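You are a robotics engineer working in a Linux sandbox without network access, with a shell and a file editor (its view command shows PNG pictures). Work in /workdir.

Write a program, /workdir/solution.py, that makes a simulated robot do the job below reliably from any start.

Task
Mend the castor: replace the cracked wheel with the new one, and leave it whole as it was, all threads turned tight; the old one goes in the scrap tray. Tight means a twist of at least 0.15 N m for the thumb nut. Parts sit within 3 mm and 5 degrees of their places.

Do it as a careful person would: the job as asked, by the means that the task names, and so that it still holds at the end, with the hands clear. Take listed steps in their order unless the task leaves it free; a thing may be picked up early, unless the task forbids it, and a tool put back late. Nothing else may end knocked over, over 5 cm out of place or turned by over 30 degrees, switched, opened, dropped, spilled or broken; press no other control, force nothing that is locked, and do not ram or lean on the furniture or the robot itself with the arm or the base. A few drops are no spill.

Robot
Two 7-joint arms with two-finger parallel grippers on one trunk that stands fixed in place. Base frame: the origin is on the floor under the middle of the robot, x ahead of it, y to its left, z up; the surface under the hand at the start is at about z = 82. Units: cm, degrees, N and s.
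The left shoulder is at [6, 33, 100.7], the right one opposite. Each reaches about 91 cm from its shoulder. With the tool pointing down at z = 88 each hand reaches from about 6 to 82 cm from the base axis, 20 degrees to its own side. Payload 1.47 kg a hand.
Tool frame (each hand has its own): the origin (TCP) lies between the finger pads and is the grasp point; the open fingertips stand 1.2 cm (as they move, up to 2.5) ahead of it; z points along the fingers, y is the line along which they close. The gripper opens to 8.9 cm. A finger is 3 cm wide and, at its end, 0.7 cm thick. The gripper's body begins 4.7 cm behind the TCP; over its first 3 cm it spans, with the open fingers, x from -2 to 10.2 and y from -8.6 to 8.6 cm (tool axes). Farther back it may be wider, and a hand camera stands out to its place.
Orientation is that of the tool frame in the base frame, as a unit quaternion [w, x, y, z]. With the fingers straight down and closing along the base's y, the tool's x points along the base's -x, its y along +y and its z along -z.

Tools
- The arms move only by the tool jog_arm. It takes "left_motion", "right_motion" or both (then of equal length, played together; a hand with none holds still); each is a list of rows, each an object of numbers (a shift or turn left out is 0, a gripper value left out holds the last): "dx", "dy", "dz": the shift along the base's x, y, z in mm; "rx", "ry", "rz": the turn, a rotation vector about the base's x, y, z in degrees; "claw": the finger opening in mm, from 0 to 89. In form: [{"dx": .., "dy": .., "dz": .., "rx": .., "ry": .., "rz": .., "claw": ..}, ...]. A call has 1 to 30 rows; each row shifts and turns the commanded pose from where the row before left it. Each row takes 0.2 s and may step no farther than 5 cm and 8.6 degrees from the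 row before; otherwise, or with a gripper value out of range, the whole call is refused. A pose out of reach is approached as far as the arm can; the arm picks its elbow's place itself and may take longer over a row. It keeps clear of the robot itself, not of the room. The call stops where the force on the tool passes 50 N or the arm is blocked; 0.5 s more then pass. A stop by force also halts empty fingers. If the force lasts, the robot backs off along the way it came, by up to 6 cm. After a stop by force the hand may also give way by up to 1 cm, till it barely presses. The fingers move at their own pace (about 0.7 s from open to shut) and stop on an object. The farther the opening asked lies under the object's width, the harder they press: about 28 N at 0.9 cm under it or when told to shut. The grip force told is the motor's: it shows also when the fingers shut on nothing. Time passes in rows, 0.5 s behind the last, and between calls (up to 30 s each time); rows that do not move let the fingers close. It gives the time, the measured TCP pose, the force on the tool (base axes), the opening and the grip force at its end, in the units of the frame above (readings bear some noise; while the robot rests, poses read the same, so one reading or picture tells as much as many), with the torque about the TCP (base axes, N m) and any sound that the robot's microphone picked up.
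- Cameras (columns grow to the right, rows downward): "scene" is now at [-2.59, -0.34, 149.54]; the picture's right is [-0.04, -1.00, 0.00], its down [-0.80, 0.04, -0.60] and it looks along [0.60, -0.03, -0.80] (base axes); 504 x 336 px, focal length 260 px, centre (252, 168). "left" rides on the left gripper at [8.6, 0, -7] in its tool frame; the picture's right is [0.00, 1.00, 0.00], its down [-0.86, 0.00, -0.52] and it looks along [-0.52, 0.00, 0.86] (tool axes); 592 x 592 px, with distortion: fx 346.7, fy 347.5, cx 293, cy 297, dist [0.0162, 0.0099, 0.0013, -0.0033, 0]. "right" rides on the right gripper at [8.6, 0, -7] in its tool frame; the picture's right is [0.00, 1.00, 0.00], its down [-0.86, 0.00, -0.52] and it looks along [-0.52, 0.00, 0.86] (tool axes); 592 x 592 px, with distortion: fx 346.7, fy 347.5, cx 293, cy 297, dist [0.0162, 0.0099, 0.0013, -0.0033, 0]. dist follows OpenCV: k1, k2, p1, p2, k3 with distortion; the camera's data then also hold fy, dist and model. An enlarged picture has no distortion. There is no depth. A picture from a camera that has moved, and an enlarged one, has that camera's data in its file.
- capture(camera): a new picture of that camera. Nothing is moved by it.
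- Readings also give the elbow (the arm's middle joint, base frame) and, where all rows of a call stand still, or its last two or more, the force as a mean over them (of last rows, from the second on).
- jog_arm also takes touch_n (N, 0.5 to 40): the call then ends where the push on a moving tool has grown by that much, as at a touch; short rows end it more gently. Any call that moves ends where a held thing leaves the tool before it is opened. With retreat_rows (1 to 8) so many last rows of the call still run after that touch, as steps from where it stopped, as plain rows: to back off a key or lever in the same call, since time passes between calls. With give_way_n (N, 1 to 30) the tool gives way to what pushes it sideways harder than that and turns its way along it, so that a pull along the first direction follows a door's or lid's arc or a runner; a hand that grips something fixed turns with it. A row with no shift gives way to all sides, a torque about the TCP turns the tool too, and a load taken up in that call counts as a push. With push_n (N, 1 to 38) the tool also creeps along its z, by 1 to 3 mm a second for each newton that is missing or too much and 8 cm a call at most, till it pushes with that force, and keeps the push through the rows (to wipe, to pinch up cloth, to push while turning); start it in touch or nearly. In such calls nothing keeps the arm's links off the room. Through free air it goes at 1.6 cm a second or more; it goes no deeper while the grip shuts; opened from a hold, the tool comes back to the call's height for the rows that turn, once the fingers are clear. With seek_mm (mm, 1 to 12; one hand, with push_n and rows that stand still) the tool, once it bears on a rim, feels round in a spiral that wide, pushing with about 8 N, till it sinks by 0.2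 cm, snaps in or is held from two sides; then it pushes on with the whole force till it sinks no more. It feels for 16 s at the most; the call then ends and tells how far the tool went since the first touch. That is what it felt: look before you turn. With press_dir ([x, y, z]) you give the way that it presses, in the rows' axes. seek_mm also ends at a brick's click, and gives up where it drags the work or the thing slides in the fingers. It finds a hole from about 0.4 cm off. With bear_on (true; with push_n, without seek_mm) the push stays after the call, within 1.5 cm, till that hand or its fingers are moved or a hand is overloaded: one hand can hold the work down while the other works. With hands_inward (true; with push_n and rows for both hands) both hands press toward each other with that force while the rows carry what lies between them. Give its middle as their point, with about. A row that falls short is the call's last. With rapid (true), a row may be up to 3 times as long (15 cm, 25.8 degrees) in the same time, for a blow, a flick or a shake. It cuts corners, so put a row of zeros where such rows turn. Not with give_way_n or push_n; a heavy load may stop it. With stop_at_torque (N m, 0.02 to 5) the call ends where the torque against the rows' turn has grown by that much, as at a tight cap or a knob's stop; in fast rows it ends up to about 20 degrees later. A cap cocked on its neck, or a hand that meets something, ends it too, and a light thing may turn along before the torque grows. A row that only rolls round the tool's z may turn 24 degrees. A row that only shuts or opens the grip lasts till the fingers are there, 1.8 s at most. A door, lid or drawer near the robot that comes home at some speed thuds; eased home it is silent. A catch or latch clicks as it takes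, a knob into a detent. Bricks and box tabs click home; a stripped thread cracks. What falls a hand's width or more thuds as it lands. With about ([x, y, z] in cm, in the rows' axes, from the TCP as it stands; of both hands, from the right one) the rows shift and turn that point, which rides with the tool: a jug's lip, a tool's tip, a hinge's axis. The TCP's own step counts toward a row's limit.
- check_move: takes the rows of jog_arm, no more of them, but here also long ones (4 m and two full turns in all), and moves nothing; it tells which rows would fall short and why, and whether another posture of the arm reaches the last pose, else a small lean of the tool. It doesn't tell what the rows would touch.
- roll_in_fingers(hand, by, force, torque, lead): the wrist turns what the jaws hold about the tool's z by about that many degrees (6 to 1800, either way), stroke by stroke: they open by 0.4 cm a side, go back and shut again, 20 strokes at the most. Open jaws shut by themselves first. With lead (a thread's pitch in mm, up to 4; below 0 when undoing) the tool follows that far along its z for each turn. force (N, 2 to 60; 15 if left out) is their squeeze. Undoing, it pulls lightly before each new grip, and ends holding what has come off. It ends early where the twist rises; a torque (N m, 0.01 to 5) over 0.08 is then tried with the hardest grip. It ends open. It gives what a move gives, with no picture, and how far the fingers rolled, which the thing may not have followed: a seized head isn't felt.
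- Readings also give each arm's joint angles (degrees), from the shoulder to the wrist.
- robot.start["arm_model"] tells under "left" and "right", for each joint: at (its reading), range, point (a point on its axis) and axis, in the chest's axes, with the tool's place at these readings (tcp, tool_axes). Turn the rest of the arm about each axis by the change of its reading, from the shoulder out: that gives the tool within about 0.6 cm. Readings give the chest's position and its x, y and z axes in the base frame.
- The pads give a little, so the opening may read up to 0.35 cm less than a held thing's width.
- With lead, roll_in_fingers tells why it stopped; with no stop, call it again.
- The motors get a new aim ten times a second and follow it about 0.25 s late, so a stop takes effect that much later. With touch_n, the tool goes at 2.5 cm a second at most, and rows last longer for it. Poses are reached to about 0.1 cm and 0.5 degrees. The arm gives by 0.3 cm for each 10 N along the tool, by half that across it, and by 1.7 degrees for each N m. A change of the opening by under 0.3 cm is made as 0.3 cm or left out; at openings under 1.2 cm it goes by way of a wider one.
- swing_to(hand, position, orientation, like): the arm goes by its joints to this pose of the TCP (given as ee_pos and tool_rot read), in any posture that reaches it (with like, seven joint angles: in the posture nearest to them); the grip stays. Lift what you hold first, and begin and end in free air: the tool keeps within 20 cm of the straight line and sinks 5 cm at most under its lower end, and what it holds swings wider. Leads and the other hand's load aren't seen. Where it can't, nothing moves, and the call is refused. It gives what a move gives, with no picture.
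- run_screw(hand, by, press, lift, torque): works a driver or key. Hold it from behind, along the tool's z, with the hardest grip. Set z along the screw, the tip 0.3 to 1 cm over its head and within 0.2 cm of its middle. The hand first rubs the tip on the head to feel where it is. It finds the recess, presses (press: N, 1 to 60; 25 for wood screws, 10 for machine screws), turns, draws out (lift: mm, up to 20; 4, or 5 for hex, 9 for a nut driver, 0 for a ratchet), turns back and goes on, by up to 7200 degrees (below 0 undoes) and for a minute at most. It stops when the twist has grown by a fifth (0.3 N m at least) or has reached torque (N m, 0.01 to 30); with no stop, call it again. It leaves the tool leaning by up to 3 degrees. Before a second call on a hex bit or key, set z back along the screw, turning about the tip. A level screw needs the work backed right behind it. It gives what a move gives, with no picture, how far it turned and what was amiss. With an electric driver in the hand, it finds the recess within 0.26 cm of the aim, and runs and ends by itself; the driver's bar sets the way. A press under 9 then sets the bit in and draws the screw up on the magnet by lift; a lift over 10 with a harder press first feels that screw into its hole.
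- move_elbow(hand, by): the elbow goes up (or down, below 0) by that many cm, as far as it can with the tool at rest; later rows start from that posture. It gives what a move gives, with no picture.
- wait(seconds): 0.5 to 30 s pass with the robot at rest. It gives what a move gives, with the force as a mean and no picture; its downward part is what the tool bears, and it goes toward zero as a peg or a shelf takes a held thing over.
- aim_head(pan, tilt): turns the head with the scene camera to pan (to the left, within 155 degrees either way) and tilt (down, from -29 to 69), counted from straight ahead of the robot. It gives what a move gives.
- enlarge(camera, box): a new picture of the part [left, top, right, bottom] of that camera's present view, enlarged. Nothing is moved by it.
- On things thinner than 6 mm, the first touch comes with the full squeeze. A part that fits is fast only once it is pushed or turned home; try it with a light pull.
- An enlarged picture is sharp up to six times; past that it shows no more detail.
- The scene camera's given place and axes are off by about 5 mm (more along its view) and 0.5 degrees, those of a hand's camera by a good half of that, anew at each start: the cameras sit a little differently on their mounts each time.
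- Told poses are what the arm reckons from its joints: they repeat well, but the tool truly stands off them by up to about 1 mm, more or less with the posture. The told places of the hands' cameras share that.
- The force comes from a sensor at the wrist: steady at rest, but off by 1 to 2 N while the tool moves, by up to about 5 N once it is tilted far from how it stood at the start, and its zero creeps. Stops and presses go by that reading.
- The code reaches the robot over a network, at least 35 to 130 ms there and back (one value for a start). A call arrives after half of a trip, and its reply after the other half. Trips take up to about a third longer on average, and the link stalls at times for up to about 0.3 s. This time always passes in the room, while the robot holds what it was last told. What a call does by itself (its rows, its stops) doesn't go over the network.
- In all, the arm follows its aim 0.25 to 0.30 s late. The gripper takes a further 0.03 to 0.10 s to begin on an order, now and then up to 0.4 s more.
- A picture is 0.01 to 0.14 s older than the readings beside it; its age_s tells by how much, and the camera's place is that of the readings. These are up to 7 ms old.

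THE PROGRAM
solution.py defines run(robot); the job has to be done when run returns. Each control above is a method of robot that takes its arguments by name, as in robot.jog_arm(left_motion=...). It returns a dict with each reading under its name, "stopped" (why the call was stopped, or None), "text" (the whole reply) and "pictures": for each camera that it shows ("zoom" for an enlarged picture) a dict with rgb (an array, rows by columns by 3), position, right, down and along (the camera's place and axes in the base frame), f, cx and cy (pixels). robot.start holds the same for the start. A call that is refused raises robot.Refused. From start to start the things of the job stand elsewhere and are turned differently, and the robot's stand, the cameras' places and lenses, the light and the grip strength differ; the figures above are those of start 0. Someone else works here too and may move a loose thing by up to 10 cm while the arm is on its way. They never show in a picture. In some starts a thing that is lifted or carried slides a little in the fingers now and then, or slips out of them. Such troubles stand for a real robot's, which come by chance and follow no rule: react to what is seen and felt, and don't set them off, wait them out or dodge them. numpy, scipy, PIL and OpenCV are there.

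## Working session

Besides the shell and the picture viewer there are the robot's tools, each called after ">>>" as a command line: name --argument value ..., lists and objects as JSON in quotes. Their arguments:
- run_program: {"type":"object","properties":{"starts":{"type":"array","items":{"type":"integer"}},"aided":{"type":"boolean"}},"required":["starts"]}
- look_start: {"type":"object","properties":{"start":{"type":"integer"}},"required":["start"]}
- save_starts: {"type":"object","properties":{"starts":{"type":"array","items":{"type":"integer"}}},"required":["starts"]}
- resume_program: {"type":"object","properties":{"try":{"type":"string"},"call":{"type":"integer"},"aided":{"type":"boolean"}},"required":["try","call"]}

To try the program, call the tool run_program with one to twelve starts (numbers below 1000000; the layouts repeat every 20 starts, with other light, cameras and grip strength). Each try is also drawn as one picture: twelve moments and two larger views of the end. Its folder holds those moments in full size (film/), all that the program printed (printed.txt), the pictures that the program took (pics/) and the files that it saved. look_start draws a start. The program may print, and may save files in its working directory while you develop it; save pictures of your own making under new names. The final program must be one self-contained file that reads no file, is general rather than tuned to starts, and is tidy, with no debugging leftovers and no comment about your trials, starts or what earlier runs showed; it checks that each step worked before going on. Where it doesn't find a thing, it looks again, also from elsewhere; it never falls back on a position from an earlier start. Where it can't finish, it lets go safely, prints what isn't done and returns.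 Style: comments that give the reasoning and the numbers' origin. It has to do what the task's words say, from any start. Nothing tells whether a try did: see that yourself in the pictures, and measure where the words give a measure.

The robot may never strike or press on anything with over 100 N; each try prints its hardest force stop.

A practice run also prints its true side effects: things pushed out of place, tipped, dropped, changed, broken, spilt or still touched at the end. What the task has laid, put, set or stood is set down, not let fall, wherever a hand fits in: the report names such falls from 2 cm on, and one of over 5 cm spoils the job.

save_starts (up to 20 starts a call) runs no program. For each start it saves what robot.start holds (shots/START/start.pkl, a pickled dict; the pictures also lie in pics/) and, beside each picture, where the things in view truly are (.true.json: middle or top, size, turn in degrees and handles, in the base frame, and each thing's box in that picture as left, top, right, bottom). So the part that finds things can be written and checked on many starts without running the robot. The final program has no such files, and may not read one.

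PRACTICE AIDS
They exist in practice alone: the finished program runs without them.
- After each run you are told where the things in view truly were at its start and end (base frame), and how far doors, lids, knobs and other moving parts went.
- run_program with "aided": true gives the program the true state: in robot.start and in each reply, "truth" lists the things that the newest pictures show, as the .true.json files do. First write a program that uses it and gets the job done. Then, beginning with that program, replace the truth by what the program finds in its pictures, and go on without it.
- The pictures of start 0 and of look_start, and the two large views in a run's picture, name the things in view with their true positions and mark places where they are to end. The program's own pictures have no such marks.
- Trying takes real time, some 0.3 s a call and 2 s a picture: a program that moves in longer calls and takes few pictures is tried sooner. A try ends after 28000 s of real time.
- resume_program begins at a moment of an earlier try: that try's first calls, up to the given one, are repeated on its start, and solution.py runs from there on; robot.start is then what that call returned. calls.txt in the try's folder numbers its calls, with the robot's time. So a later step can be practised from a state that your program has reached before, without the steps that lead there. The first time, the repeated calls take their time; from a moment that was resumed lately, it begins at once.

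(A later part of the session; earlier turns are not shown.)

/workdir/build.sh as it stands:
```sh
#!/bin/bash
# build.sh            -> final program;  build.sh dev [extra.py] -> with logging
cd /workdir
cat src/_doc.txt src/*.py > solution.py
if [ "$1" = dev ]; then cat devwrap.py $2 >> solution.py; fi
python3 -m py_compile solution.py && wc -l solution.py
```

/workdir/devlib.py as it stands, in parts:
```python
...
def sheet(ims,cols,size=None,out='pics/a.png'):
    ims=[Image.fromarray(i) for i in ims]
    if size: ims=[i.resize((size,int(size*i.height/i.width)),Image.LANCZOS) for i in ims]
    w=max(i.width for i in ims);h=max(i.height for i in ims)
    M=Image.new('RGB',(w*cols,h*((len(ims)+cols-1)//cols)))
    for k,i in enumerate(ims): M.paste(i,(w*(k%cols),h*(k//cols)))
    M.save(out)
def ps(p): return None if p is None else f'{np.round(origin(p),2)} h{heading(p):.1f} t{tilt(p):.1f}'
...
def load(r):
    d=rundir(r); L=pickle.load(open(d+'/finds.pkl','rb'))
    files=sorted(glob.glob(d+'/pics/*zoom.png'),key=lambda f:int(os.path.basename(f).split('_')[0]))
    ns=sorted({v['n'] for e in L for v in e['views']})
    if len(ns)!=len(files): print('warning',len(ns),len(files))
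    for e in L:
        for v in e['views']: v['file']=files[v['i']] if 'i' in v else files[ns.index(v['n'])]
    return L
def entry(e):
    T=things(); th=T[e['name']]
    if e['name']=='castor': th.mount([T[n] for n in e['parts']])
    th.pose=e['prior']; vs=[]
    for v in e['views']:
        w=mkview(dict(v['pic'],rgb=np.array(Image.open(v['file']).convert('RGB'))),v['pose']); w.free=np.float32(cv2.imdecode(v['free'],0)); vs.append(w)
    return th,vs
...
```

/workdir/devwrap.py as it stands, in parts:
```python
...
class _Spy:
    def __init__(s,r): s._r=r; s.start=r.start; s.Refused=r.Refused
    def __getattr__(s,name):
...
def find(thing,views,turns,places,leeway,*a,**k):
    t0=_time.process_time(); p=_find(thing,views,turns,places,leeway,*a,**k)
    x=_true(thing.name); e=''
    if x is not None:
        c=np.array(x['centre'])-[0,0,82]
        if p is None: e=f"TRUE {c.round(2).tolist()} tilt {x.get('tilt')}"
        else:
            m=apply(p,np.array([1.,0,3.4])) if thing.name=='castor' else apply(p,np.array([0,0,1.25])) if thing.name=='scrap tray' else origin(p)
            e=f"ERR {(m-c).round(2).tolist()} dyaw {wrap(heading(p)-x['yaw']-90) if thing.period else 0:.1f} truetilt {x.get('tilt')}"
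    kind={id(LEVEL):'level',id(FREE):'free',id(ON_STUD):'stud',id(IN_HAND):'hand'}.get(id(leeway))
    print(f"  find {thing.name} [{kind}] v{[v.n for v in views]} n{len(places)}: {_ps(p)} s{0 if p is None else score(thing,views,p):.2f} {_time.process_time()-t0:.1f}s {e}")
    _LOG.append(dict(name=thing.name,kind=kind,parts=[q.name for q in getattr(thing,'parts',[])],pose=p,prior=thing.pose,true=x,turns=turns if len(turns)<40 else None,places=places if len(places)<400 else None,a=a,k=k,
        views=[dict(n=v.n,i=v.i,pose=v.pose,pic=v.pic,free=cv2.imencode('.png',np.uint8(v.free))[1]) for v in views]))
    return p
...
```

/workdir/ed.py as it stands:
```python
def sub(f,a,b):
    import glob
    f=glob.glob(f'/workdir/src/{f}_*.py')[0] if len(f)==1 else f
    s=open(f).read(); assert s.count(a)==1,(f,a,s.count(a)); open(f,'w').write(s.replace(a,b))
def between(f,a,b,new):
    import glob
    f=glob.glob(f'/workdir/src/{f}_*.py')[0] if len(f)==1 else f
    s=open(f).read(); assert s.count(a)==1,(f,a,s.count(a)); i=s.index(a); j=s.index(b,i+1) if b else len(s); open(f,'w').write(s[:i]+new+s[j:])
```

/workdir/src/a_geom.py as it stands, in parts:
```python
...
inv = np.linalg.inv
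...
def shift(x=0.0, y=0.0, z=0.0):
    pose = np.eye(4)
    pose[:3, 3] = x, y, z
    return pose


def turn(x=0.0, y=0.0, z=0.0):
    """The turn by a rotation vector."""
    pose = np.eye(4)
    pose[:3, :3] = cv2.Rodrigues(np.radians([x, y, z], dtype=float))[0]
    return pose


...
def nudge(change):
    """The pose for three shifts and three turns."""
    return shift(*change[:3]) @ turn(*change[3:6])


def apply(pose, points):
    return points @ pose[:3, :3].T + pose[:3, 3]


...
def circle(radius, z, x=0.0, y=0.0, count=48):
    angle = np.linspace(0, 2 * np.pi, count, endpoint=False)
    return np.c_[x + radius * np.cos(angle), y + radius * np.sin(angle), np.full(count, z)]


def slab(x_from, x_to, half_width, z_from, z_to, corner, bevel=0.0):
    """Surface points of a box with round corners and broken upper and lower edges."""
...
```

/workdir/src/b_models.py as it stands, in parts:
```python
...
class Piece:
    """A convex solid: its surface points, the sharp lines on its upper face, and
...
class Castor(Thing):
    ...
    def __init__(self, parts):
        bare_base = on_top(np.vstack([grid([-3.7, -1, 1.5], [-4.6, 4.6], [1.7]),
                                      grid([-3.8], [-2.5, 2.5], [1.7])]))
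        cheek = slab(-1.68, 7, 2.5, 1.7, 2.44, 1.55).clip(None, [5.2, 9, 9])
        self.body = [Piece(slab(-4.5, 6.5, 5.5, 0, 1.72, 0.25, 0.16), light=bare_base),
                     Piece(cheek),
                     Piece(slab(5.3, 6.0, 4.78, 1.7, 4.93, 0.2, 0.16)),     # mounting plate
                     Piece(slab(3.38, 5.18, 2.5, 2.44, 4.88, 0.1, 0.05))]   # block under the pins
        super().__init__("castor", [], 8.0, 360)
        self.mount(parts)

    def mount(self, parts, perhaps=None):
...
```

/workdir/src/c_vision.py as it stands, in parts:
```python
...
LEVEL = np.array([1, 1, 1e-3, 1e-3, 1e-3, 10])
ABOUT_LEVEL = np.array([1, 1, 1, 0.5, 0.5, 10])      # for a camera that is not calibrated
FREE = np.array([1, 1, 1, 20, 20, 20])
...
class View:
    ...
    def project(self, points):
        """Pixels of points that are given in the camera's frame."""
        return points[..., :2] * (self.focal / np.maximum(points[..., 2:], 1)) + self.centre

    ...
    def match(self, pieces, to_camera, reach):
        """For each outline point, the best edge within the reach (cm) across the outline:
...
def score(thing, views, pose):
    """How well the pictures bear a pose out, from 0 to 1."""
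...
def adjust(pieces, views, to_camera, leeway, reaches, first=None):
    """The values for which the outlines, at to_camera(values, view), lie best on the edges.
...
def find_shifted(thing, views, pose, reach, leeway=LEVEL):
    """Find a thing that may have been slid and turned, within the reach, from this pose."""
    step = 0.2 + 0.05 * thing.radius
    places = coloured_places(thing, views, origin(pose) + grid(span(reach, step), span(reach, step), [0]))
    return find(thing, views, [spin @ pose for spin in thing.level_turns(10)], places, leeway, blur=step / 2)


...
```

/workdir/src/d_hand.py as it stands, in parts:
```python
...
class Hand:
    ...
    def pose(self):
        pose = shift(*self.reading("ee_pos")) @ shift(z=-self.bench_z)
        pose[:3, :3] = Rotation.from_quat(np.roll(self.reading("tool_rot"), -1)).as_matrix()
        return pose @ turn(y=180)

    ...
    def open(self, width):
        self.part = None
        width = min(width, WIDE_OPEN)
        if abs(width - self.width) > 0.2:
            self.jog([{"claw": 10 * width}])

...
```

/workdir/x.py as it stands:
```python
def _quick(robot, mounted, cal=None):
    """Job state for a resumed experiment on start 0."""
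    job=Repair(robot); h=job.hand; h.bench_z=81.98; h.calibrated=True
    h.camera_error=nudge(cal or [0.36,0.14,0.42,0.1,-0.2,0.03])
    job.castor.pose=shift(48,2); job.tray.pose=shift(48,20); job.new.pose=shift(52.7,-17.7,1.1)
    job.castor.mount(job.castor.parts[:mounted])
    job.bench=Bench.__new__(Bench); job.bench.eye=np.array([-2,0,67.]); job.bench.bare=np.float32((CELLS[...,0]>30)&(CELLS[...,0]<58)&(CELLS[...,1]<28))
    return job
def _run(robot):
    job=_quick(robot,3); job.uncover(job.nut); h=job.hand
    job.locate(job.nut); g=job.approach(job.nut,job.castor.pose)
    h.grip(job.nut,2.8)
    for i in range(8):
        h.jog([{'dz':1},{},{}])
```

View /workdir/pics/a.png

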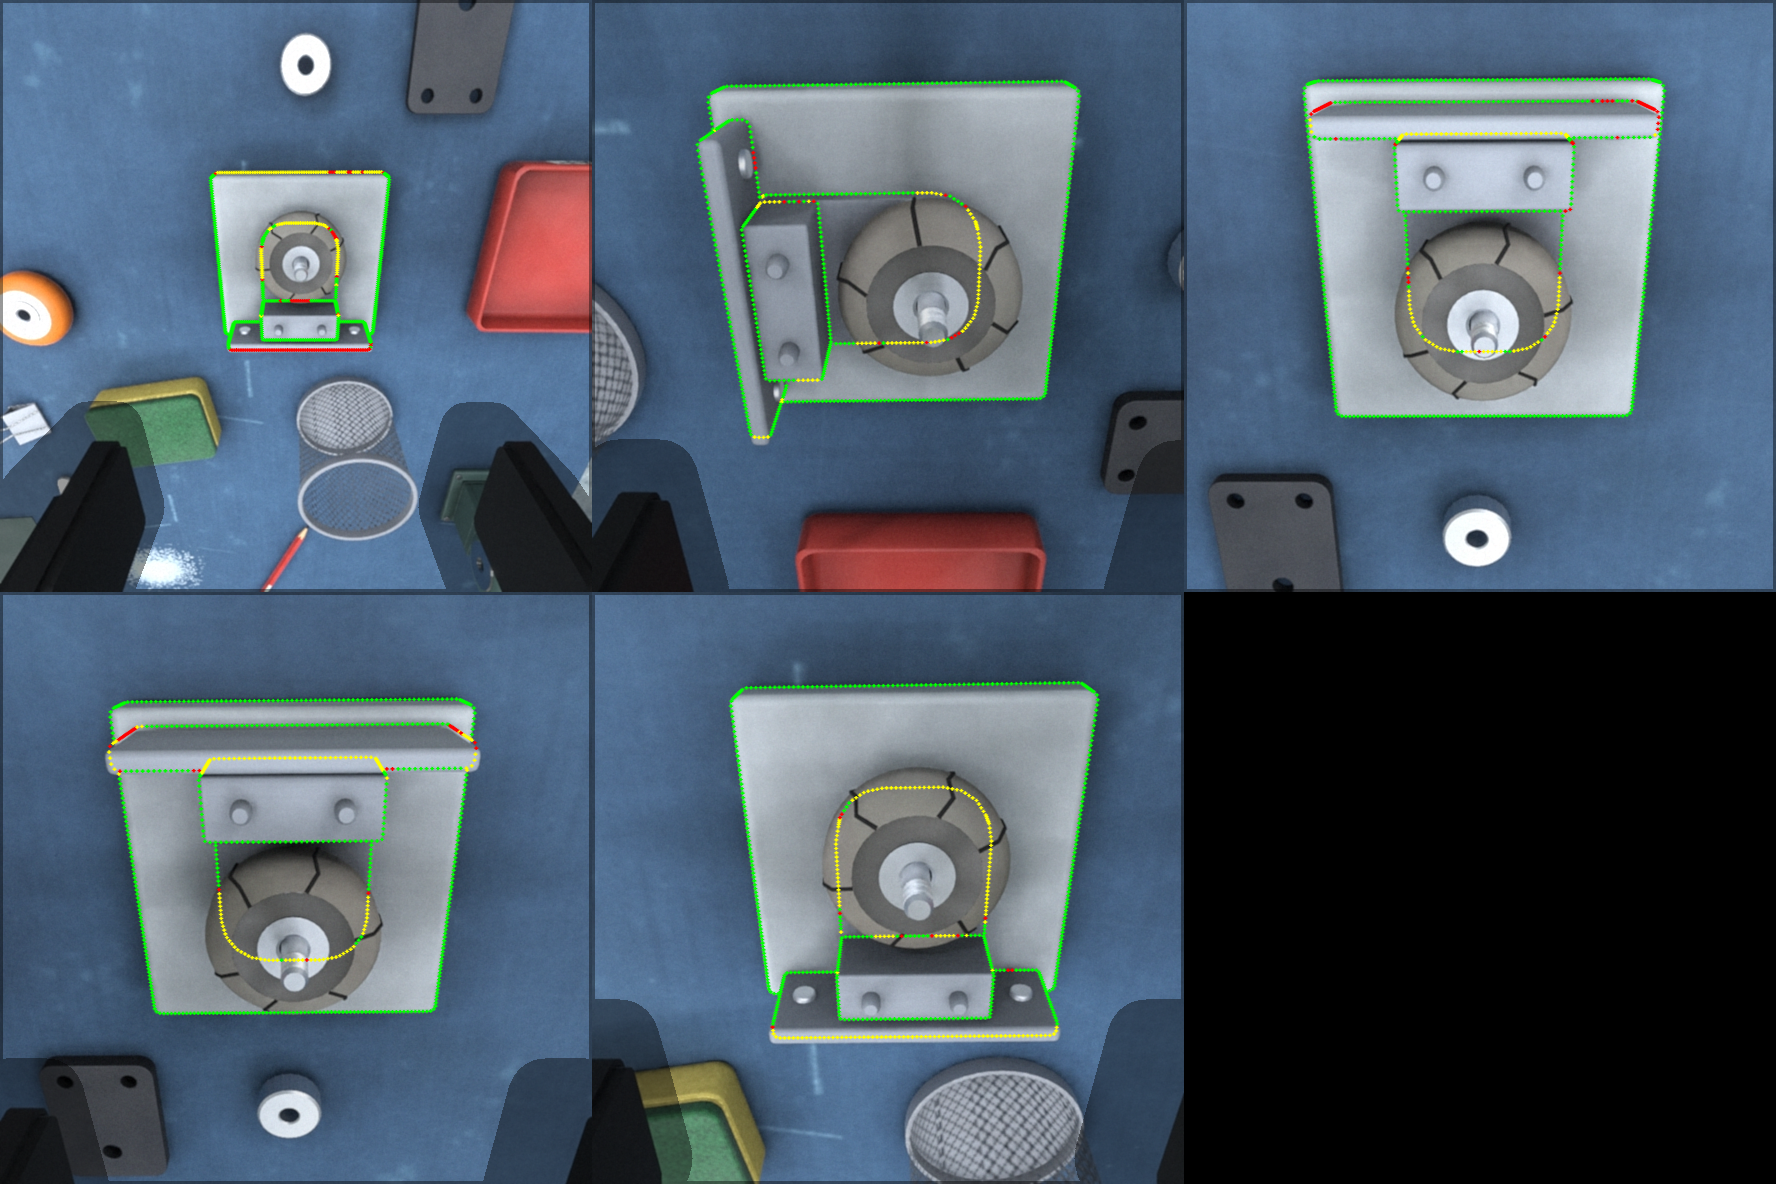

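```bash
cd /workdir && python3 - <<'E'
from ed import *
sub('c','ABOUT_LEVEL = np.array([1, 1, 1, 0.5, 0.5, 10])      # for a camera that is not calibrated','ANY_HEIGHT = np.array([1, 1, 1, 1e-3, 1e-3, 10])')
sub('d','ABOUT_LEVEL','ANY_HEIGHT')
between('b','        cheek = slab','        super().__init__("castor"','''        cheek = slab(-1.68, 7, 2.5, 1.7, 2.44, 1.55).clip(None, [5.2, 9, 9])
        block = slab(3.38, 5.18, 2.5, 2.44, 4.88, 0.1, 0.05)        # under the pins; only its top stands out
        self.body = [Piece(slab(-4.5, 6.5, 5.5, 0, 1.72, 0.25, 0.16), light=bare_base),
                     Piece(cheek),
                     Piece(slab(5.3, 6.0, 4.78, 1.7, 5.1, 0.2, 0.16)),      # mounting plate
                     Piece(block, certain=False),
                     Piece(block[block[:, 2] > 4])]
''')
sub('/workdir/devwrap.py',"s.start=r.start; s.Refused=r.Refused","s.start=dict(r.start); s.Refused=r.Refused; s.start['pictures']={c:(r.start.get('pictures') or {}).get(c) or r.capture(camera=c)['pictures'][c] for c in ('left','right')}")
sub('/workdir/devwrap.py',"pose=p,prior","perhaps=None if thing.pieces[-1].certain else thing.pieces[-1].hull,pose=p,prior")
sub('/workdir/devlib.py',"    th.pose=e['prior']","    if e.get('perhaps') is not None: th.pieces.append(Piece(e['perhaps'],certain=False))\n    th.pose=e['prior']")
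sub('/workdir/devlib.py',"    if len(ns)!=len(files): print('warning',len(ns),len(files))\n","")
E
cat > t4.py <<'E'
exec(open('devlib.py').read())
L=load(15); ims=[]; G=[[],[]]
for e in L:
    if e['kind'] is None:
        left=e['views'][0]['n']>200
        if left: e['parts']=['cracked wheel']
        th,vs=entry(e); t0=time.time(); p=find_shifted(th,vs,e['prior'],3,ANY_HEIGHT)
        print(e['views'][0]['n'],ps(p),p is not None and round(score(th,vs,p),2),round(time.time()-t0,2)); G[left].append((th,vs[0],inv(vs[0].pose)@p))
for g in G:
    th=g[0][0]; V=[a[1] for a in g[-5:]]; S=[a[2] for a in g[-5:]]
    at=lambda x: shift(48+x[6],2+x[7])@turn(z=x[8])
    x=adjust(th.pieces,V,lambda x,v: inv(v.pose@nudge(x))@at(x),np.array([.5]*6+[2,2,5]),(0.2,0.2,0.12,0.08,0.08),S); print(x.round(3))
    for v in V: v.pose=v.pose@nudge(x)
    print([round(float(score(th,[v],at(x))),2) for v in V])
    for v in V[1:]:
        im=v.rgb.copy(); T=inv(v.pose)@at(x); P,N,off,clear,iv=v.match(th.pieces,T,0.15)
        for q,n,o,c in zip(v.project(apply(T,P)),N,off,clear):
            if c>.5: cv2.line(im,tuple((q*16).round().astype(int)),tuple(((q+n*o*8)*16).round().astype(int)),(255,0,0),1,cv2.LINE_AA,4)
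            else: cv2.circle(im,tuple((q*16).round().astype(int)),16,(255,255,0),-1,cv2.LINE_AA,4)
        ims.append(im[50:500,70:520])
sheet(ims,4)
E
python3 t4.py; ./build.sh dev x.py
```

```text
16 [47.77  1.82  0.35] h0.2 t0.0 0.88 0.63
18 [47.75  2.36  0.36] h0.1 t0.0 0.87 0.65
20 [48.4   2.38  0.34] h0.2 t0.0 0.81 0.63
22 [48.35  2.36  0.33] h0.2 t0.0 0.82 0.65
30 [47.78  1.79  0.28] h0.2 t0.0 0.83 0.59
32 [47.76  2.36  0.3 ] h0.2 t0.0 0.87 0.71
34 [48.37  2.36  0.27] h0.2 t0.0 0.81 0.64
36 [48.31  2.36  0.3 ] h0.2 t0.0 0.86 0.63
44 [47.76  1.79  0.33] h0.2 t0.0 0.85 0.55
46 [47.79  2.34  0.32] h0.1 t0.0 0.87 0.67
48 [48.34  2.37  0.32] h0.2 t0.0 0.81 0.64
50 [48.38  2.37  0.31] h0.1 t0.0 0.84 0.58
52 [47.82  1.77  0.34] h0.1 t0.0 0.94 0.25
235 [47.72  2.42  0.53] h0.5 t0.0 0.85 0.41
237 [47.47  1.68  0.48] h0.5 t0.0 0.91 0.22
239 [48.22  1.46  0.47] h0.5 t0.0 0.9 0.47
241 [48.18  1.47  0.46] h0.4 t0.0 0.83 0.48
243 [47.72  2.37  0.53] h0.4 t0.0 0.92 0.21
[ 0.339  0.096  0.424  0.061 -0.096 -0.049  0.085  0.071  0.14 ]
[0.8, 0.86, 0.83, 0.86, 0.88]
[-0.465 -0.026  0.551  0.041  0.013 -0.164 -0.038 -0.071  0.643]
[0.85, 0.91, 0.89, 0.87, 0.85]
1338 solution.py
```

>>> resume_program --try "015_start0" --call 83 --aided true

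```text
start 0: the program ran to its end; ended at 386 s after 18 calls; force stops 0; side effects: wh nut is still touched; picture: runs/017_start0/film.png
truly, at the start (base frame, cm): wheel middle [52.7, -17.7, 83.1], turned -7.0 degrees; black cover plate middle [49.7, 2.0, 87.3], turned -90.0 degrees; thumb nut middle [48.0, 2.0, 88.5], turned -90.0 degrees; cracked wheel middle [48.0, 2.0, 85.8], turned -90.0 degrees; scrap top [48.0, 20.0, 82.4], turned -90.0 degrees; scrap tray middle [48.0, 20.0, 83.2], turned -90.0 degrees; castor housing middle [49.0, 2.0, 85.4], turned -90.0 degrees; pen pot middle [63.0, 6.0, 86.9], turned 90.0 degrees; sponge middle [63.0, -10.0, 83.6]; silver binder clip arm middle [63.9, -22.3, 83.4], turned to -0.0 degrees (shut 0.0, open 30.0); black binder clip arm middle [62.1, -29.7, 83.4], turned to -0.0 degrees (shut 0.0, open 30.0); silver binder clip middle [64.0, -23.1, 82.7], turned -170.0 degrees; black binder clip middle [61.3, -30.0, 82.7], turned 110.0 degrees; sharpener crank middle [73.0, 27.6, 93.2], turned to 0.0 degrees (shut 0.0, open 360.0)
truly, at the end (base frame, cm): wheel middle [52.7, -17.7, 83.1], turned -7.0 degrees; black cover plate middle [49.7, 2.0, 87.3], turned -90.0 degrees; thumb nut middle [48.0, 2.0, 90.0], turned -47.0 degrees; cracked wheel middle [47.9, 2.0, 85.8], turned -90.0 degrees; scrap top [48.0, 20.0, 82.4], turned -90.0 degrees; castor housing middle [48.9, 2.0, 85.4], turned -90.0 degrees; pen pot middle [63.0, 6.0, 86.9], turned 90.0 degrees; scrap tray middle [48.0, 20.0, 83.2], turned -90.0 degrees; sponge middle [63.0, -10.0, 83.6]; silver binder clip arm middle [63.9, -22.3, 83.4], turned to -0.0 degrees (shut 0.0, open 30.0); silver binder clip middle [64.0, -23.1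, 82.7], turned -170.0 degrees; white marking chalk middle [72.8, -20.1, 82.3], turned 115.0 degrees; sharpener crank middle [73.0, 27.6, 93.2], turned to 0.0 degrees (shut 0.0, open 360.0); black binder clip middle [61.3, -30.0, 82.7], turned 110.0 degrees; red pencil middle [86.0, 0.0, 82.4], turned 158.0 degrees
truly, parts that move: silver binder clip arm turns from 0 (shut) to 30 (open) degrees: -0 at the start, -0 to -0 on the way, -0 at the end; black binder clip arm turns from 0 (shut) to 30 (open) degrees: -0 at the start, -0 to -0 on the way, -0 at the end; sharpener crank turns from 0 (shut) to 360 (open) degrees: 0 at the start, 0 to 0 on the way, 0 at the end
> locate ['thumb nut']
  #1 t365 jog_ r n1  [47.98, 2.04, 97.0] h-0.1 t0.5 j7 -127.8 w8.88 g0.1 F[-0.8, -0.6, 0.1]  
  find castor [level] v[2] n25: [48.05, 2.01, 0.0] h0.4 t0.0 s0.85 0.5s ERR [0.15, 0.02, 0.0] dyaw 0.4 truetilt 0
  find thumb nut [stud] v[2] n12: [48.05, 2.0, 7.25] h0.5 t0.8 s0.97 0.1s ERR [0.15, -0.0, 0.05] dyaw 0.0 truetilt 0
> approach ['thumb nut']
  #3 t368 jog_ r n1  [47.98, 2.04, 97.01] h-0.1 t0.4 j7 -127.9 w4.53 g0.0 F[-0.7, -0.5, 0.3]  
  #4 t369 jog_ r n1  [48.06, 2.01, 96.99] h0.3 t0.2 j7 -128.6 w4.53 g0.1 F[-0.6, -0.5, 0.0]  
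  #5 t370 jog_ r n4 {'touch_n': 6} [48.06, 1.94, 95.18] h0.9 t0.2 j7 -128.6 w4.53 g0.2 F[-0.8, -0.6, -0.1]  
  find castor [level] v[6] n25: [48.05, 2.03, 0.0] h0.5 t0.0 s0.89 0.5s ERR [0.14, 0.04, 0.0] dyaw 0.5 truetilt 0
  find thumb nut [stud] v[6] n12: [48.04, 2.02, 7.27] h0.9 t0.7 s1.00 0.1s ERR [0.14, 0.02, 0.07] dyaw 0.0 truetilt 0
  #7 t374 jog_ r n16 {'touch_n': 4} [48.07, 2.0, 91.25] h0.9 t0.2 j7 -126.9 w4.53 g0.0 F[-0.9, -0.5, 0.2]  
  GRIP 0.01 [48.05, 1.99, 9.24] h0.5 t0.2 4.5 True
> grip ['thumb nut']
  #8 t375 jog_ r n1  [48.06, 2.01, 91.24] h0.9 t0.2 j7 -126.9 w2.75 g28.1 F[-1.1, -0.2, 0.2]  
  held [-0.02  0.   -2.  ]
  #9 t377 jog_ r n3  [48.13, 1.99, 91.44] h0.9 t0.3 j7 -126.9 w2.75 g27.9 F[-1.5, -1.0, -0.2]  
  #10 t379 jog_ r n3  [48.12, 1.97, 91.44] h0.9 t0.1 j7 -127.0 w2.75 g28.5 F[-0.9, -0.4, -0.2]  
  #11 t380 jog_ r n3  [48.11, 1.98, 91.53] h0.9 t0.2 j7 -127.0 w2.75 g27.8 F[-0.8, -0.2, -0.1]  
  #12 t382 jog_ r n3  [48.08, 1.96, 91.68] h0.9 t0.2 j7 -127.1 w2.75 g27.9 F[-0.8, -0.5, -0.5]  
  #13 t383 jog_ r n3  [48.12, 1.98, 91.78] h0.9 t0.2 j7 -127.1 w2.75 g27.6 F[-0.9, -0.6, -0.5]  
  #14 t384 jog_ r n3  [48.11, 1.97, 91.86] h0.9 t0.2 j7 -127.2 w2.75 g27.6 F[-0.9, -0.5, -0.8]  
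  #15 t385 jog_ r n3  [48.1, 1.99, 91.95] h0.9 t0.2 j7 -127.2 w2.75 g28.0 F[-0.8, -0.5, -0.7]  
  #16 t386 jog_ r n3  [48.1, 1.98, 92.02] h0.9 t0.2 j7 -127.2 w2.75 g28.0 F[-0.8, -0.5, -0.5]  
END robot time 386.4 calls 16 pics 2 cpu 2
```

View /workdir/pics/a.png

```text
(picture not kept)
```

```bash
cd /workdir && ls runs && grep -n "mounting plate" src/b_models.py && python3 - <<'E'
from ed import *
sub('b','slab(5.3, 6.0, 4.78, 1.7, 5.1, 0.2, 0.16)','slab(5.4, 6.1, 4.9, 1.7, 5.1, 0.2, 0.16)')
E
python3 t4.py | tail -4; cat src/f_job.py
```

```text
002_start0
003_start0
004_start0
005_start0
006_start0
007_start0
008_start0
009_start0
010_start0
011_start0
012_start0
013_start0
014_start0
015_start0
016_start0
017_start0
90:                     Piece(slab(5.3, 6.0, 4.78, 1.7, 5.1, 0.2, 0.16)),      # mounting plate
[ 0.352  0.114  0.419  0.119 -0.137  0.004  0.087  0.071  0.056]
[0.73, 0.75, 0.86, 0.92, 0.96]
[-0.424 -0.099  0.514 -0.145 -0.099 -0.048 -0.058 -0.075  0.508]
[0.83, 0.8, 0.9, 0.83, 0.93]


# ---------------------------------------------------------------------------
# The job.
# ---------------------------------------------------------------------------

ATTEMPTS = 10       # per step
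SEATED = 0.2        # the task allows 0.3 cm
TIGHT = 0.24        # N m: well over the 0.15 asked for, and under the 0.35 at which the pads slip


class Repair:
    def __init__(self, robot):
        self.robot = robot
        self.hands = [Hand(robot, "right"), Hand(robot, "left")]
        self.hand = self.hands[0]       # the one at work; the other is parked
        self.old, self.new = make_wheel("cracked wheel", "grey"), make_wheel("new wheel", "orange")
        self.plate, self.nut, self.tray = make_plate(), make_nut(), Tray()
        self.castor = Castor([self.old, self.plate, self.nut])
        self.bench = None
        self.failed_grips, self.failed_spots = [], []

    # Knowing where things are

    def survey(self):
        """Find the castor, the tray and the new wheel with the scene camera, to a cm or two."""
        for hand in self.hands:
            hand.park()
        things, views = (self.castor, self.tray, self.new), []
        for head_tilt, pan in itertools.product((55, 45, 65), (0, 35, -35)):
            self.robot.aim_head(pan=pan, tilt=head_tilt)
            picture = self.robot.enlarge(camera="scene", box=[126, 84, 378, 252])["pictures"]["zoom"]
            views.append(View(picture, camera_pose(picture, BENCH_Z)))
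            for thing in things:
                if thing.pose is None:
                    thing.pose = find_shifted(thing, views[-1:], shift(50, 0, -thing.lowest(np.eye(4))), 50)
            missing = [thing.name for thing in things if thing.pose is None]
            if not missing and len(views) >= 3:
                self.bench = Bench(views, things)
                self.hand = min(self.hands, key=lambda hand: max(apart(hand.shoulder, thing.pose) for thing in things))
                return
        raise Stuck("cannot find the " + " or the ".join(missing))

    def heights(self, without=None):
        loose = [part for part in (self.old, self.new, self.plate, self.nut)
                 if part not in self.castor.parts and part is not without]
        return height_plan([self.castor, self.tray] + loose)

    def free_spot(self, part=None):
        """Before the castor both hands can get at a part. The open fingers take 2 cm round it."""
        return self.bench.free_spot(self.heights(part), origin(self.castor.pose) - [6, 0, 0],
                                    (part.radius if part else 1) + 2, self.failed_spots)

    def use(self, hand):
        if hand is not self.hand:
            self.hand.park()
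            self.hand = hand
        if not hand.calibrated:
            hand.feel_bench(self.free_spot())
            hand.calibrate(self.castor)
        return hand

    def hover(self, pose, height=TRAVEL_Z, angle=None):
        """Bring an open hand over the pose, by default facing as the castor does."""
        hand = self.use(min(self.hands, key=lambda hand: max(REACH, apart(hand.shoulder, pose)) + 0.1 * (hand is not self.hand)))
        wanted = heading(self.castor.pose) if angle is None else hand.sign * angle
        hand.hover(np.r_[pose[:2, 3], height], wanted)

    def glance(self, thing):
        """Look closely where the thing was. If it is gone from there, look as far as someone may
        have moved it (10 cm), and closely again. Returns the view that shows it, or None."""
        for reach in (1.2, 12, 1.2, 12, 1.2):
            view = self.hand.look(thing.middle(), thing.radius + reach)
            pose = find_shifted(thing, [view], thing.pose, reach)
            if pose is not None:
                thing.pose = pose
                if reach < 12:
                    return view
            elif reach == 12:
                break
        return None

    def follow(self, thing):
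        """Bring the castor's or the tray's pose up to date, from higher up if need be."""
        for height in (TRAVEL_Z, 25):
            self.hover(thing.pose, height)
            if self.glance(thing):
                return
        thing.pose = None
        self.survey()
        raise Mishap(f"the {thing.name} is not where it was")

    def on_stud(self, part):
        return apart(part.pose @ inv(part.seat), self.castor.pose) < 0.5

    def gap(self, part):
        """How far a part on the stud is over its seat."""
        return part.pose[2, 3] - part.seat[2, 3]

    def see(self, part):
        """Update the part's pose from where the hand is; tells whether the part was seen."""
        if not self.on_stud(part):
            return self.glance(part) is not None
        view = self.glance(self.castor)
        seat = self.castor.pose @ part.seat
        places = origin(seat) + grid([0], [0], np.arange(0, STUD_TOP - part.lowest(seat) + 0.1, 0.1))
        pose = view and find(part, [view], [seat], places, ON_STUD, blur=0.05)
        if pose is not None:
            part.pose = pose
        return pose is not None

    def locate(self, part):
        if not part.astray:
            self.hover(part.pose)
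            if self.see(part):
                return
        self.follow(self.castor)
        last = part.pose
        around = [shift(*at) for at in grid(last[0, 3] + span(40, 20), last[1, 3] + span(60, 20), [0])]
        for centre in [last] + sorted(around, key=lambda centre: apart(centre, last)):
            if centre[0, 3] > 18 and min(apart(hand.shoulder, centre) for hand in self.hands) < REACH:
                pose = self.look_round(part, centre, 14, 20, (0, 120, 240))
                pose = pose if pose is None else self.look_round(part, pose, 1.5, TRAVEL_Z, (240, 120, 0))
                if pose is not None:
                    pose = pose @ turn(x=180 * (pose[2, 2] < 0))
                    part.pose, part.astray = levelled(pose) if tilt(pose) < 3 else pose, False
                    return
        raise Stuck(f"cannot find the {part.name}")

    def look_round(self, part, centre, reach, height, angles):
        """One view leaves height and lean in doubt, so look from three sides."""
        views = []
        for angle in angles:
            self.hover(centre, height, angle)
            views.append(self.hand.look(origin(centre), part.radius + reach))
        return find_fallen(part, views, centre, reach)

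    # Taking, carrying and putting down

    def approach(self, part, goal):
        """Put the open fingers round the part, with the hand and grip that best get it to the goal."""
        def arrives(hand, grip):
            there = goal @ inv(part.pose) @ grip.pose if part.period else hand.upright(origin(goal), 0)
            return hand.reaches(there)

        def cost(choice):
            hand, grip = choice
            failures = sum(norm(grip.pose - pose) < 0.8 for pose in self.failed_grips)
            return (grip.cost + abs(wrap(heading(grip.pose) - heading(self.castor.pose))) / 120
                    + (hand is not self.hand) + 3 * (not arrives(hand, grip)) + failures)

        choices = [(hand, grip) for grip in possible_grips(part, self.heights(part), self.bench)
                   for hand in self.hands if hand.reaches(grip.pose)]
        if not choices:
            raise Stuck(f"the {part.name} is out of reach")
        hand, grip = min(choices, key=cost)
        planned_for = part.pose
        self.failed_grips.append(grip.pose)
        self.use(hand).open(grip.opening)
        hand.travel(grip.pose @ shift(z=4))
        part.astray = not self.see(part)
        change = part.pose @ inv(planned_for)
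        if part.astray or apart(part.pose, planned_for) > 0.6 or norm(turn_vector(change)) > 10:
            raise Mishap(f"the {part.name} has moved")
        part.astray = True
        hand.go(change @ grip.pose @ shift(z=3), change @ grip.pose, **CAREFUL)
        part.astray = False
        return grip._replace(plain=grip.plain and arrives(hand, grip))

    def pick(self, part, goal):
        """Take the part; tells whether it is held so that it can go straight to the goal."""
        on_stud = self.on_stud(part)
        grip = self.unscrew() if part is self.nut and on_stud else self.approach(part, goal)
        self.hand.grip(part, grip.width)
        if on_stud:
            # The housing is not fixed: a part that jams must not lift it.
            self.hand.go(shift(z=STUD_TOP + 0.7 - part.lowest(part.pose)) @ self.hand.pose, **BRISK)
        self.failed_grips.clear()
        return grip.plain

    def carry(self, goal):
        """Take the held part to over the goal (a pose of the hand), passing low over what lies between."""
        hand, part = self.hand, self.hand.part
        heights = cv2.dilate(self.heights(part), disc(2.0))
        hull = part.pieces[0].hull[::4]
        load = np.vstack([apply(hand.held, np.vstack([hull, hull / 2]))] + finger_solids(hand.width))
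        way = []
        for pose in hand.path([goal], 1.5):
            points = apply(pose, load)
            lift = (read_plan(heights, points) - points[:, 2]).max() + 1.2
            if self.bench.unseen(points + [0, 0, lift]).mean() > 0.03:
                lift = max(lift, TRAVEL_Z - pose[2, 3])
            way.append(shift(z=lift) @ pose)
        hand.go(*way, step=2.0)

    def hand_pose_for(self, spot):
        """The upright pose of the hand in which the held part rests on that spot."""
        hand = self.hand
        pose = hand.upright(0, heading(self.castor.pose) - (heading(hand.held) if hand.part.period else 0))
        held = pose @ hand.held
        return placed(pose, spot - np.r_[held[:2, 3], hand.part.lowest(held)])

    def set_down(self, spot):
        """From over the spot, lower the part until it bears, and only then let go."""
        hand, part = self.hand, self.hand.part
        pose = self.hand_pose_for(spot)
        hand.go(shift(z=1.2) @ pose, **CAREFUL)
        if not hand.move(shift(z=-1) @ pose, **GENTLE):
            raise Mishap(f"nothing bears the {part.name}")
        hand.open(hand.width + 1.6)
        part.astray = tilt(part.pose) > 10 or abs(part.lowest(part.pose) - spot[2]) > 0.5
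        part.pose = placed(levelled(part.pose), np.r_[part.pose[:2, 3], spot[2] + part.height / 2])

    def lay_aside(self):
        spot = self.free_spot(self.hand.part)
        self.failed_spots.append(spot)
        self.carry(self.hand_pose_for(spot))
        self.set_down(spot)
        self.failed_spots.clear()

    def slide_on(self, part):
        """Line the held part up with the stud, both seen in one picture, and lower it as far as it goes."""
        hand, castor = self.hand, self.castor
        bottom = part.lowest(part.seat)
        rest = STUD_TOP - LEAD_IN - bottom if part is self.nut else 0.0
        clear = STUD_TOP + 0.8 - bottom

        def hand_at(gap):
            seat = shift(z=gap) @ castor.pose @ part.seat
            if not part.period:
                seat = hand.upright(origin(seat), heading(castor.pose)) @ turn(z=heading(hand.held))
            return seat @ inv(hand.held)

        self.carry(hand_at(clear))
        for _ in range(4):
            view = hand.look(castor.middle() + [0, 0, 2], castor.radius)
            hand.measure_held(view)
            pose = find_shifted(castor, [view], castor.pose, 1.2)
            if pose is None:
                raise Mishap("the castor is not where it was")
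            castor.pose = pose
            if tilt(hand.held) > 8:
                raise Mishap(f"the {part.name} sits askew in the fingers")
            hand.go(hand_at(clear), step=0.5)
            hand.move(hand_at(clear - 0.1), hand_at(rest - 0.3), **GENTLE)
            if self.gap(part) > rest + 0.15:
                hand.jog([{}] * 5, push_n=8, seek_mm=3)
            if self.gap(part) < rest + 0.15:
                hand.open(hand.width + 1.6)
                return
            hand.go(shift(z=clear - self.gap(part)) @ hand.pose, **BRISK)
        raise Mishap(f"the {part.name} does not go on")

    # The thread

    def unscrew(self):
        """Undo the nut until it comes off in the fingers, seeing each time that it has risen."""
        while True:
            grip = self.approach(self.nut, self.castor.pose)
            held, before = inv(self.hand.pose) @ self.nut.pose, self.gap(self.nut)
            if "come off" in self.hand.roll(-1080, 0.6):
                self.nut.pose = self.hand.pose @ held
                return grip
            self.locate(self.nut)
            if not self.on_stud(self.nut) or self.gap(self.nut) < before + 0.05:
                raise Mishap("the thumb nut has not risen")
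            self.failed_grips.clear()

    def screw_down(self):
        """Run the nut down until the twist is there, seeing each time that it has sunk."""
        while True:
            self.approach(self.nut, self.castor.pose)
            before = self.gap(self.nut)
            tight = "torque asked for" in self.hand.roll(1080, TIGHT)
            self.locate(self.nut)
            if tight and self.seated(self.nut):
                return
            if not self.on_stud(self.nut) or self.gap(self.nut) > before - 0.05:
                raise Mishap("the thumb nut does not run down")
            self.failed_grips.clear()

    # The steps. Each looks first, and tells whether it saw its work done; if not, it does it.

    def seated(self, part):
        miss = inv(self.castor.pose @ part.seat) @ part.pose
        return norm(origin(miss)) < SEATED and (norm(turn_vector(miss)) if part.period else tilt(miss)) < 4

    def uncover(self, part):
        """From now on the topmost part is a thing of its own."""
        if part in self.castor.parts:
            self.use(self.hand)
            self.castor.mount(self.castor.parts[:-1], perhaps=part)
            part.pose = self.castor.pose @ part.seat

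    def take_off(self, part):
        self.uncover(part)
        self.locate(part)
        if apart(part.pose, self.castor.pose) > 5 + part.radius and part.lowest(part.pose) < 0.3 and tilt(part.pose) < 3:
            return True
        self.pick(part, part.pose)
        self.lay_aside()
        return False

    def scrap(self, part):
        self.uncover(part)
        self.follow(self.tray)
        self.locate(part)
        if self.tray.contains(part):
            return True
        self.pick(part, self.tray.pose)
        if apart(self.hand.shoulder, self.tray.pose) > REACH:
            self.lay_aside()
            return False
        for _ in range(3):
            spot = origin(self.tray.pose) + [0, 0, TRAY_FLOOR]
            self.carry(self.hand_pose_for(spot))
            self.hand.measure_held(self.hand.look(origin(part.pose), part.radius + 1.5))
            if self.glance(self.tray) and apart(self.tray.pose, shift(*spot)) < 0.5:
                self.set_down(spot)
                return False
        raise Mishap("the scrap tray is not where it was")

    def fit(self, part):
        self.castor.mount(self.castor.parts, perhaps=part)
        self.locate(part)
        if self.seated(part):
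            self.castor.mount(self.castor.parts + [part])
            return True
        self.put_on(part)
        return False

    def put_on(self, part):
        if self.pick(part, self.castor.pose @ part.seat):
            self.slide_on(part)
        else:
            self.lay_aside()

    def fasten(self, nut):
        self.castor.mount(self.castor.parts, perhaps=nut)
        self.locate(nut)
        if self.on_stud(nut) and len(self.failed_grips) < 2:
            self.screw_down()
            return True
        self.put_on(nut)
        return False

    def let_go(self):
        """Leave the hand empty and clear, without letting anything fall."""
        for _ in range(3):
            if self.hand.part:
                with contextlib.suppress(Mishap):
                    self.lay_aside()
        if self.hand.part:
            self.hand.part.astray = True
            with contextlib.suppress(Mishap):
                self.hand.move(shift(z=-self.hand.pose[2, 3]) @ self.hand.pose, **CAREFUL)
            self.hand.open(self.hand.width + 1.6)
        self.hand.rise()

    def see_through(self, step, part):
        for _ in range(ATTEMPTS):
            try:
                if step(part):
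                    return
            except Mishap as mishap:
                print(f"Trying again: {mishap}.")
                self.let_go()
        raise Stuck("too many attempts went wrong")


def run(robot):
    repair = Repair(robot)
    to_do = [("take the thumb nut off", repair.take_off, repair.nut),
             ("take the cover plate off", repair.take_off, repair.plate),
             ("put the cracked wheel in the scrap tray", repair.scrap, repair.old),
             ("fit the new wheel", repair.fit, repair.new),
             ("put the cover plate back", repair.fit, repair.plate),
             ("screw the thumb nut on tight", repair.fasten, repair.nut)]
    try:
        repair.survey()
        while to_do:
            repair.see_through(*to_do[0][1:])
            print(f"Done: {to_do.pop(0)[0]}.")
    except (Stuck, robot.Refused) as reason:
        print(f"Stopped: {reason}. Not done: {'; '.join(step[0] for step in to_do)}.")
        repair.let_go()
    repair.hand.park()
```

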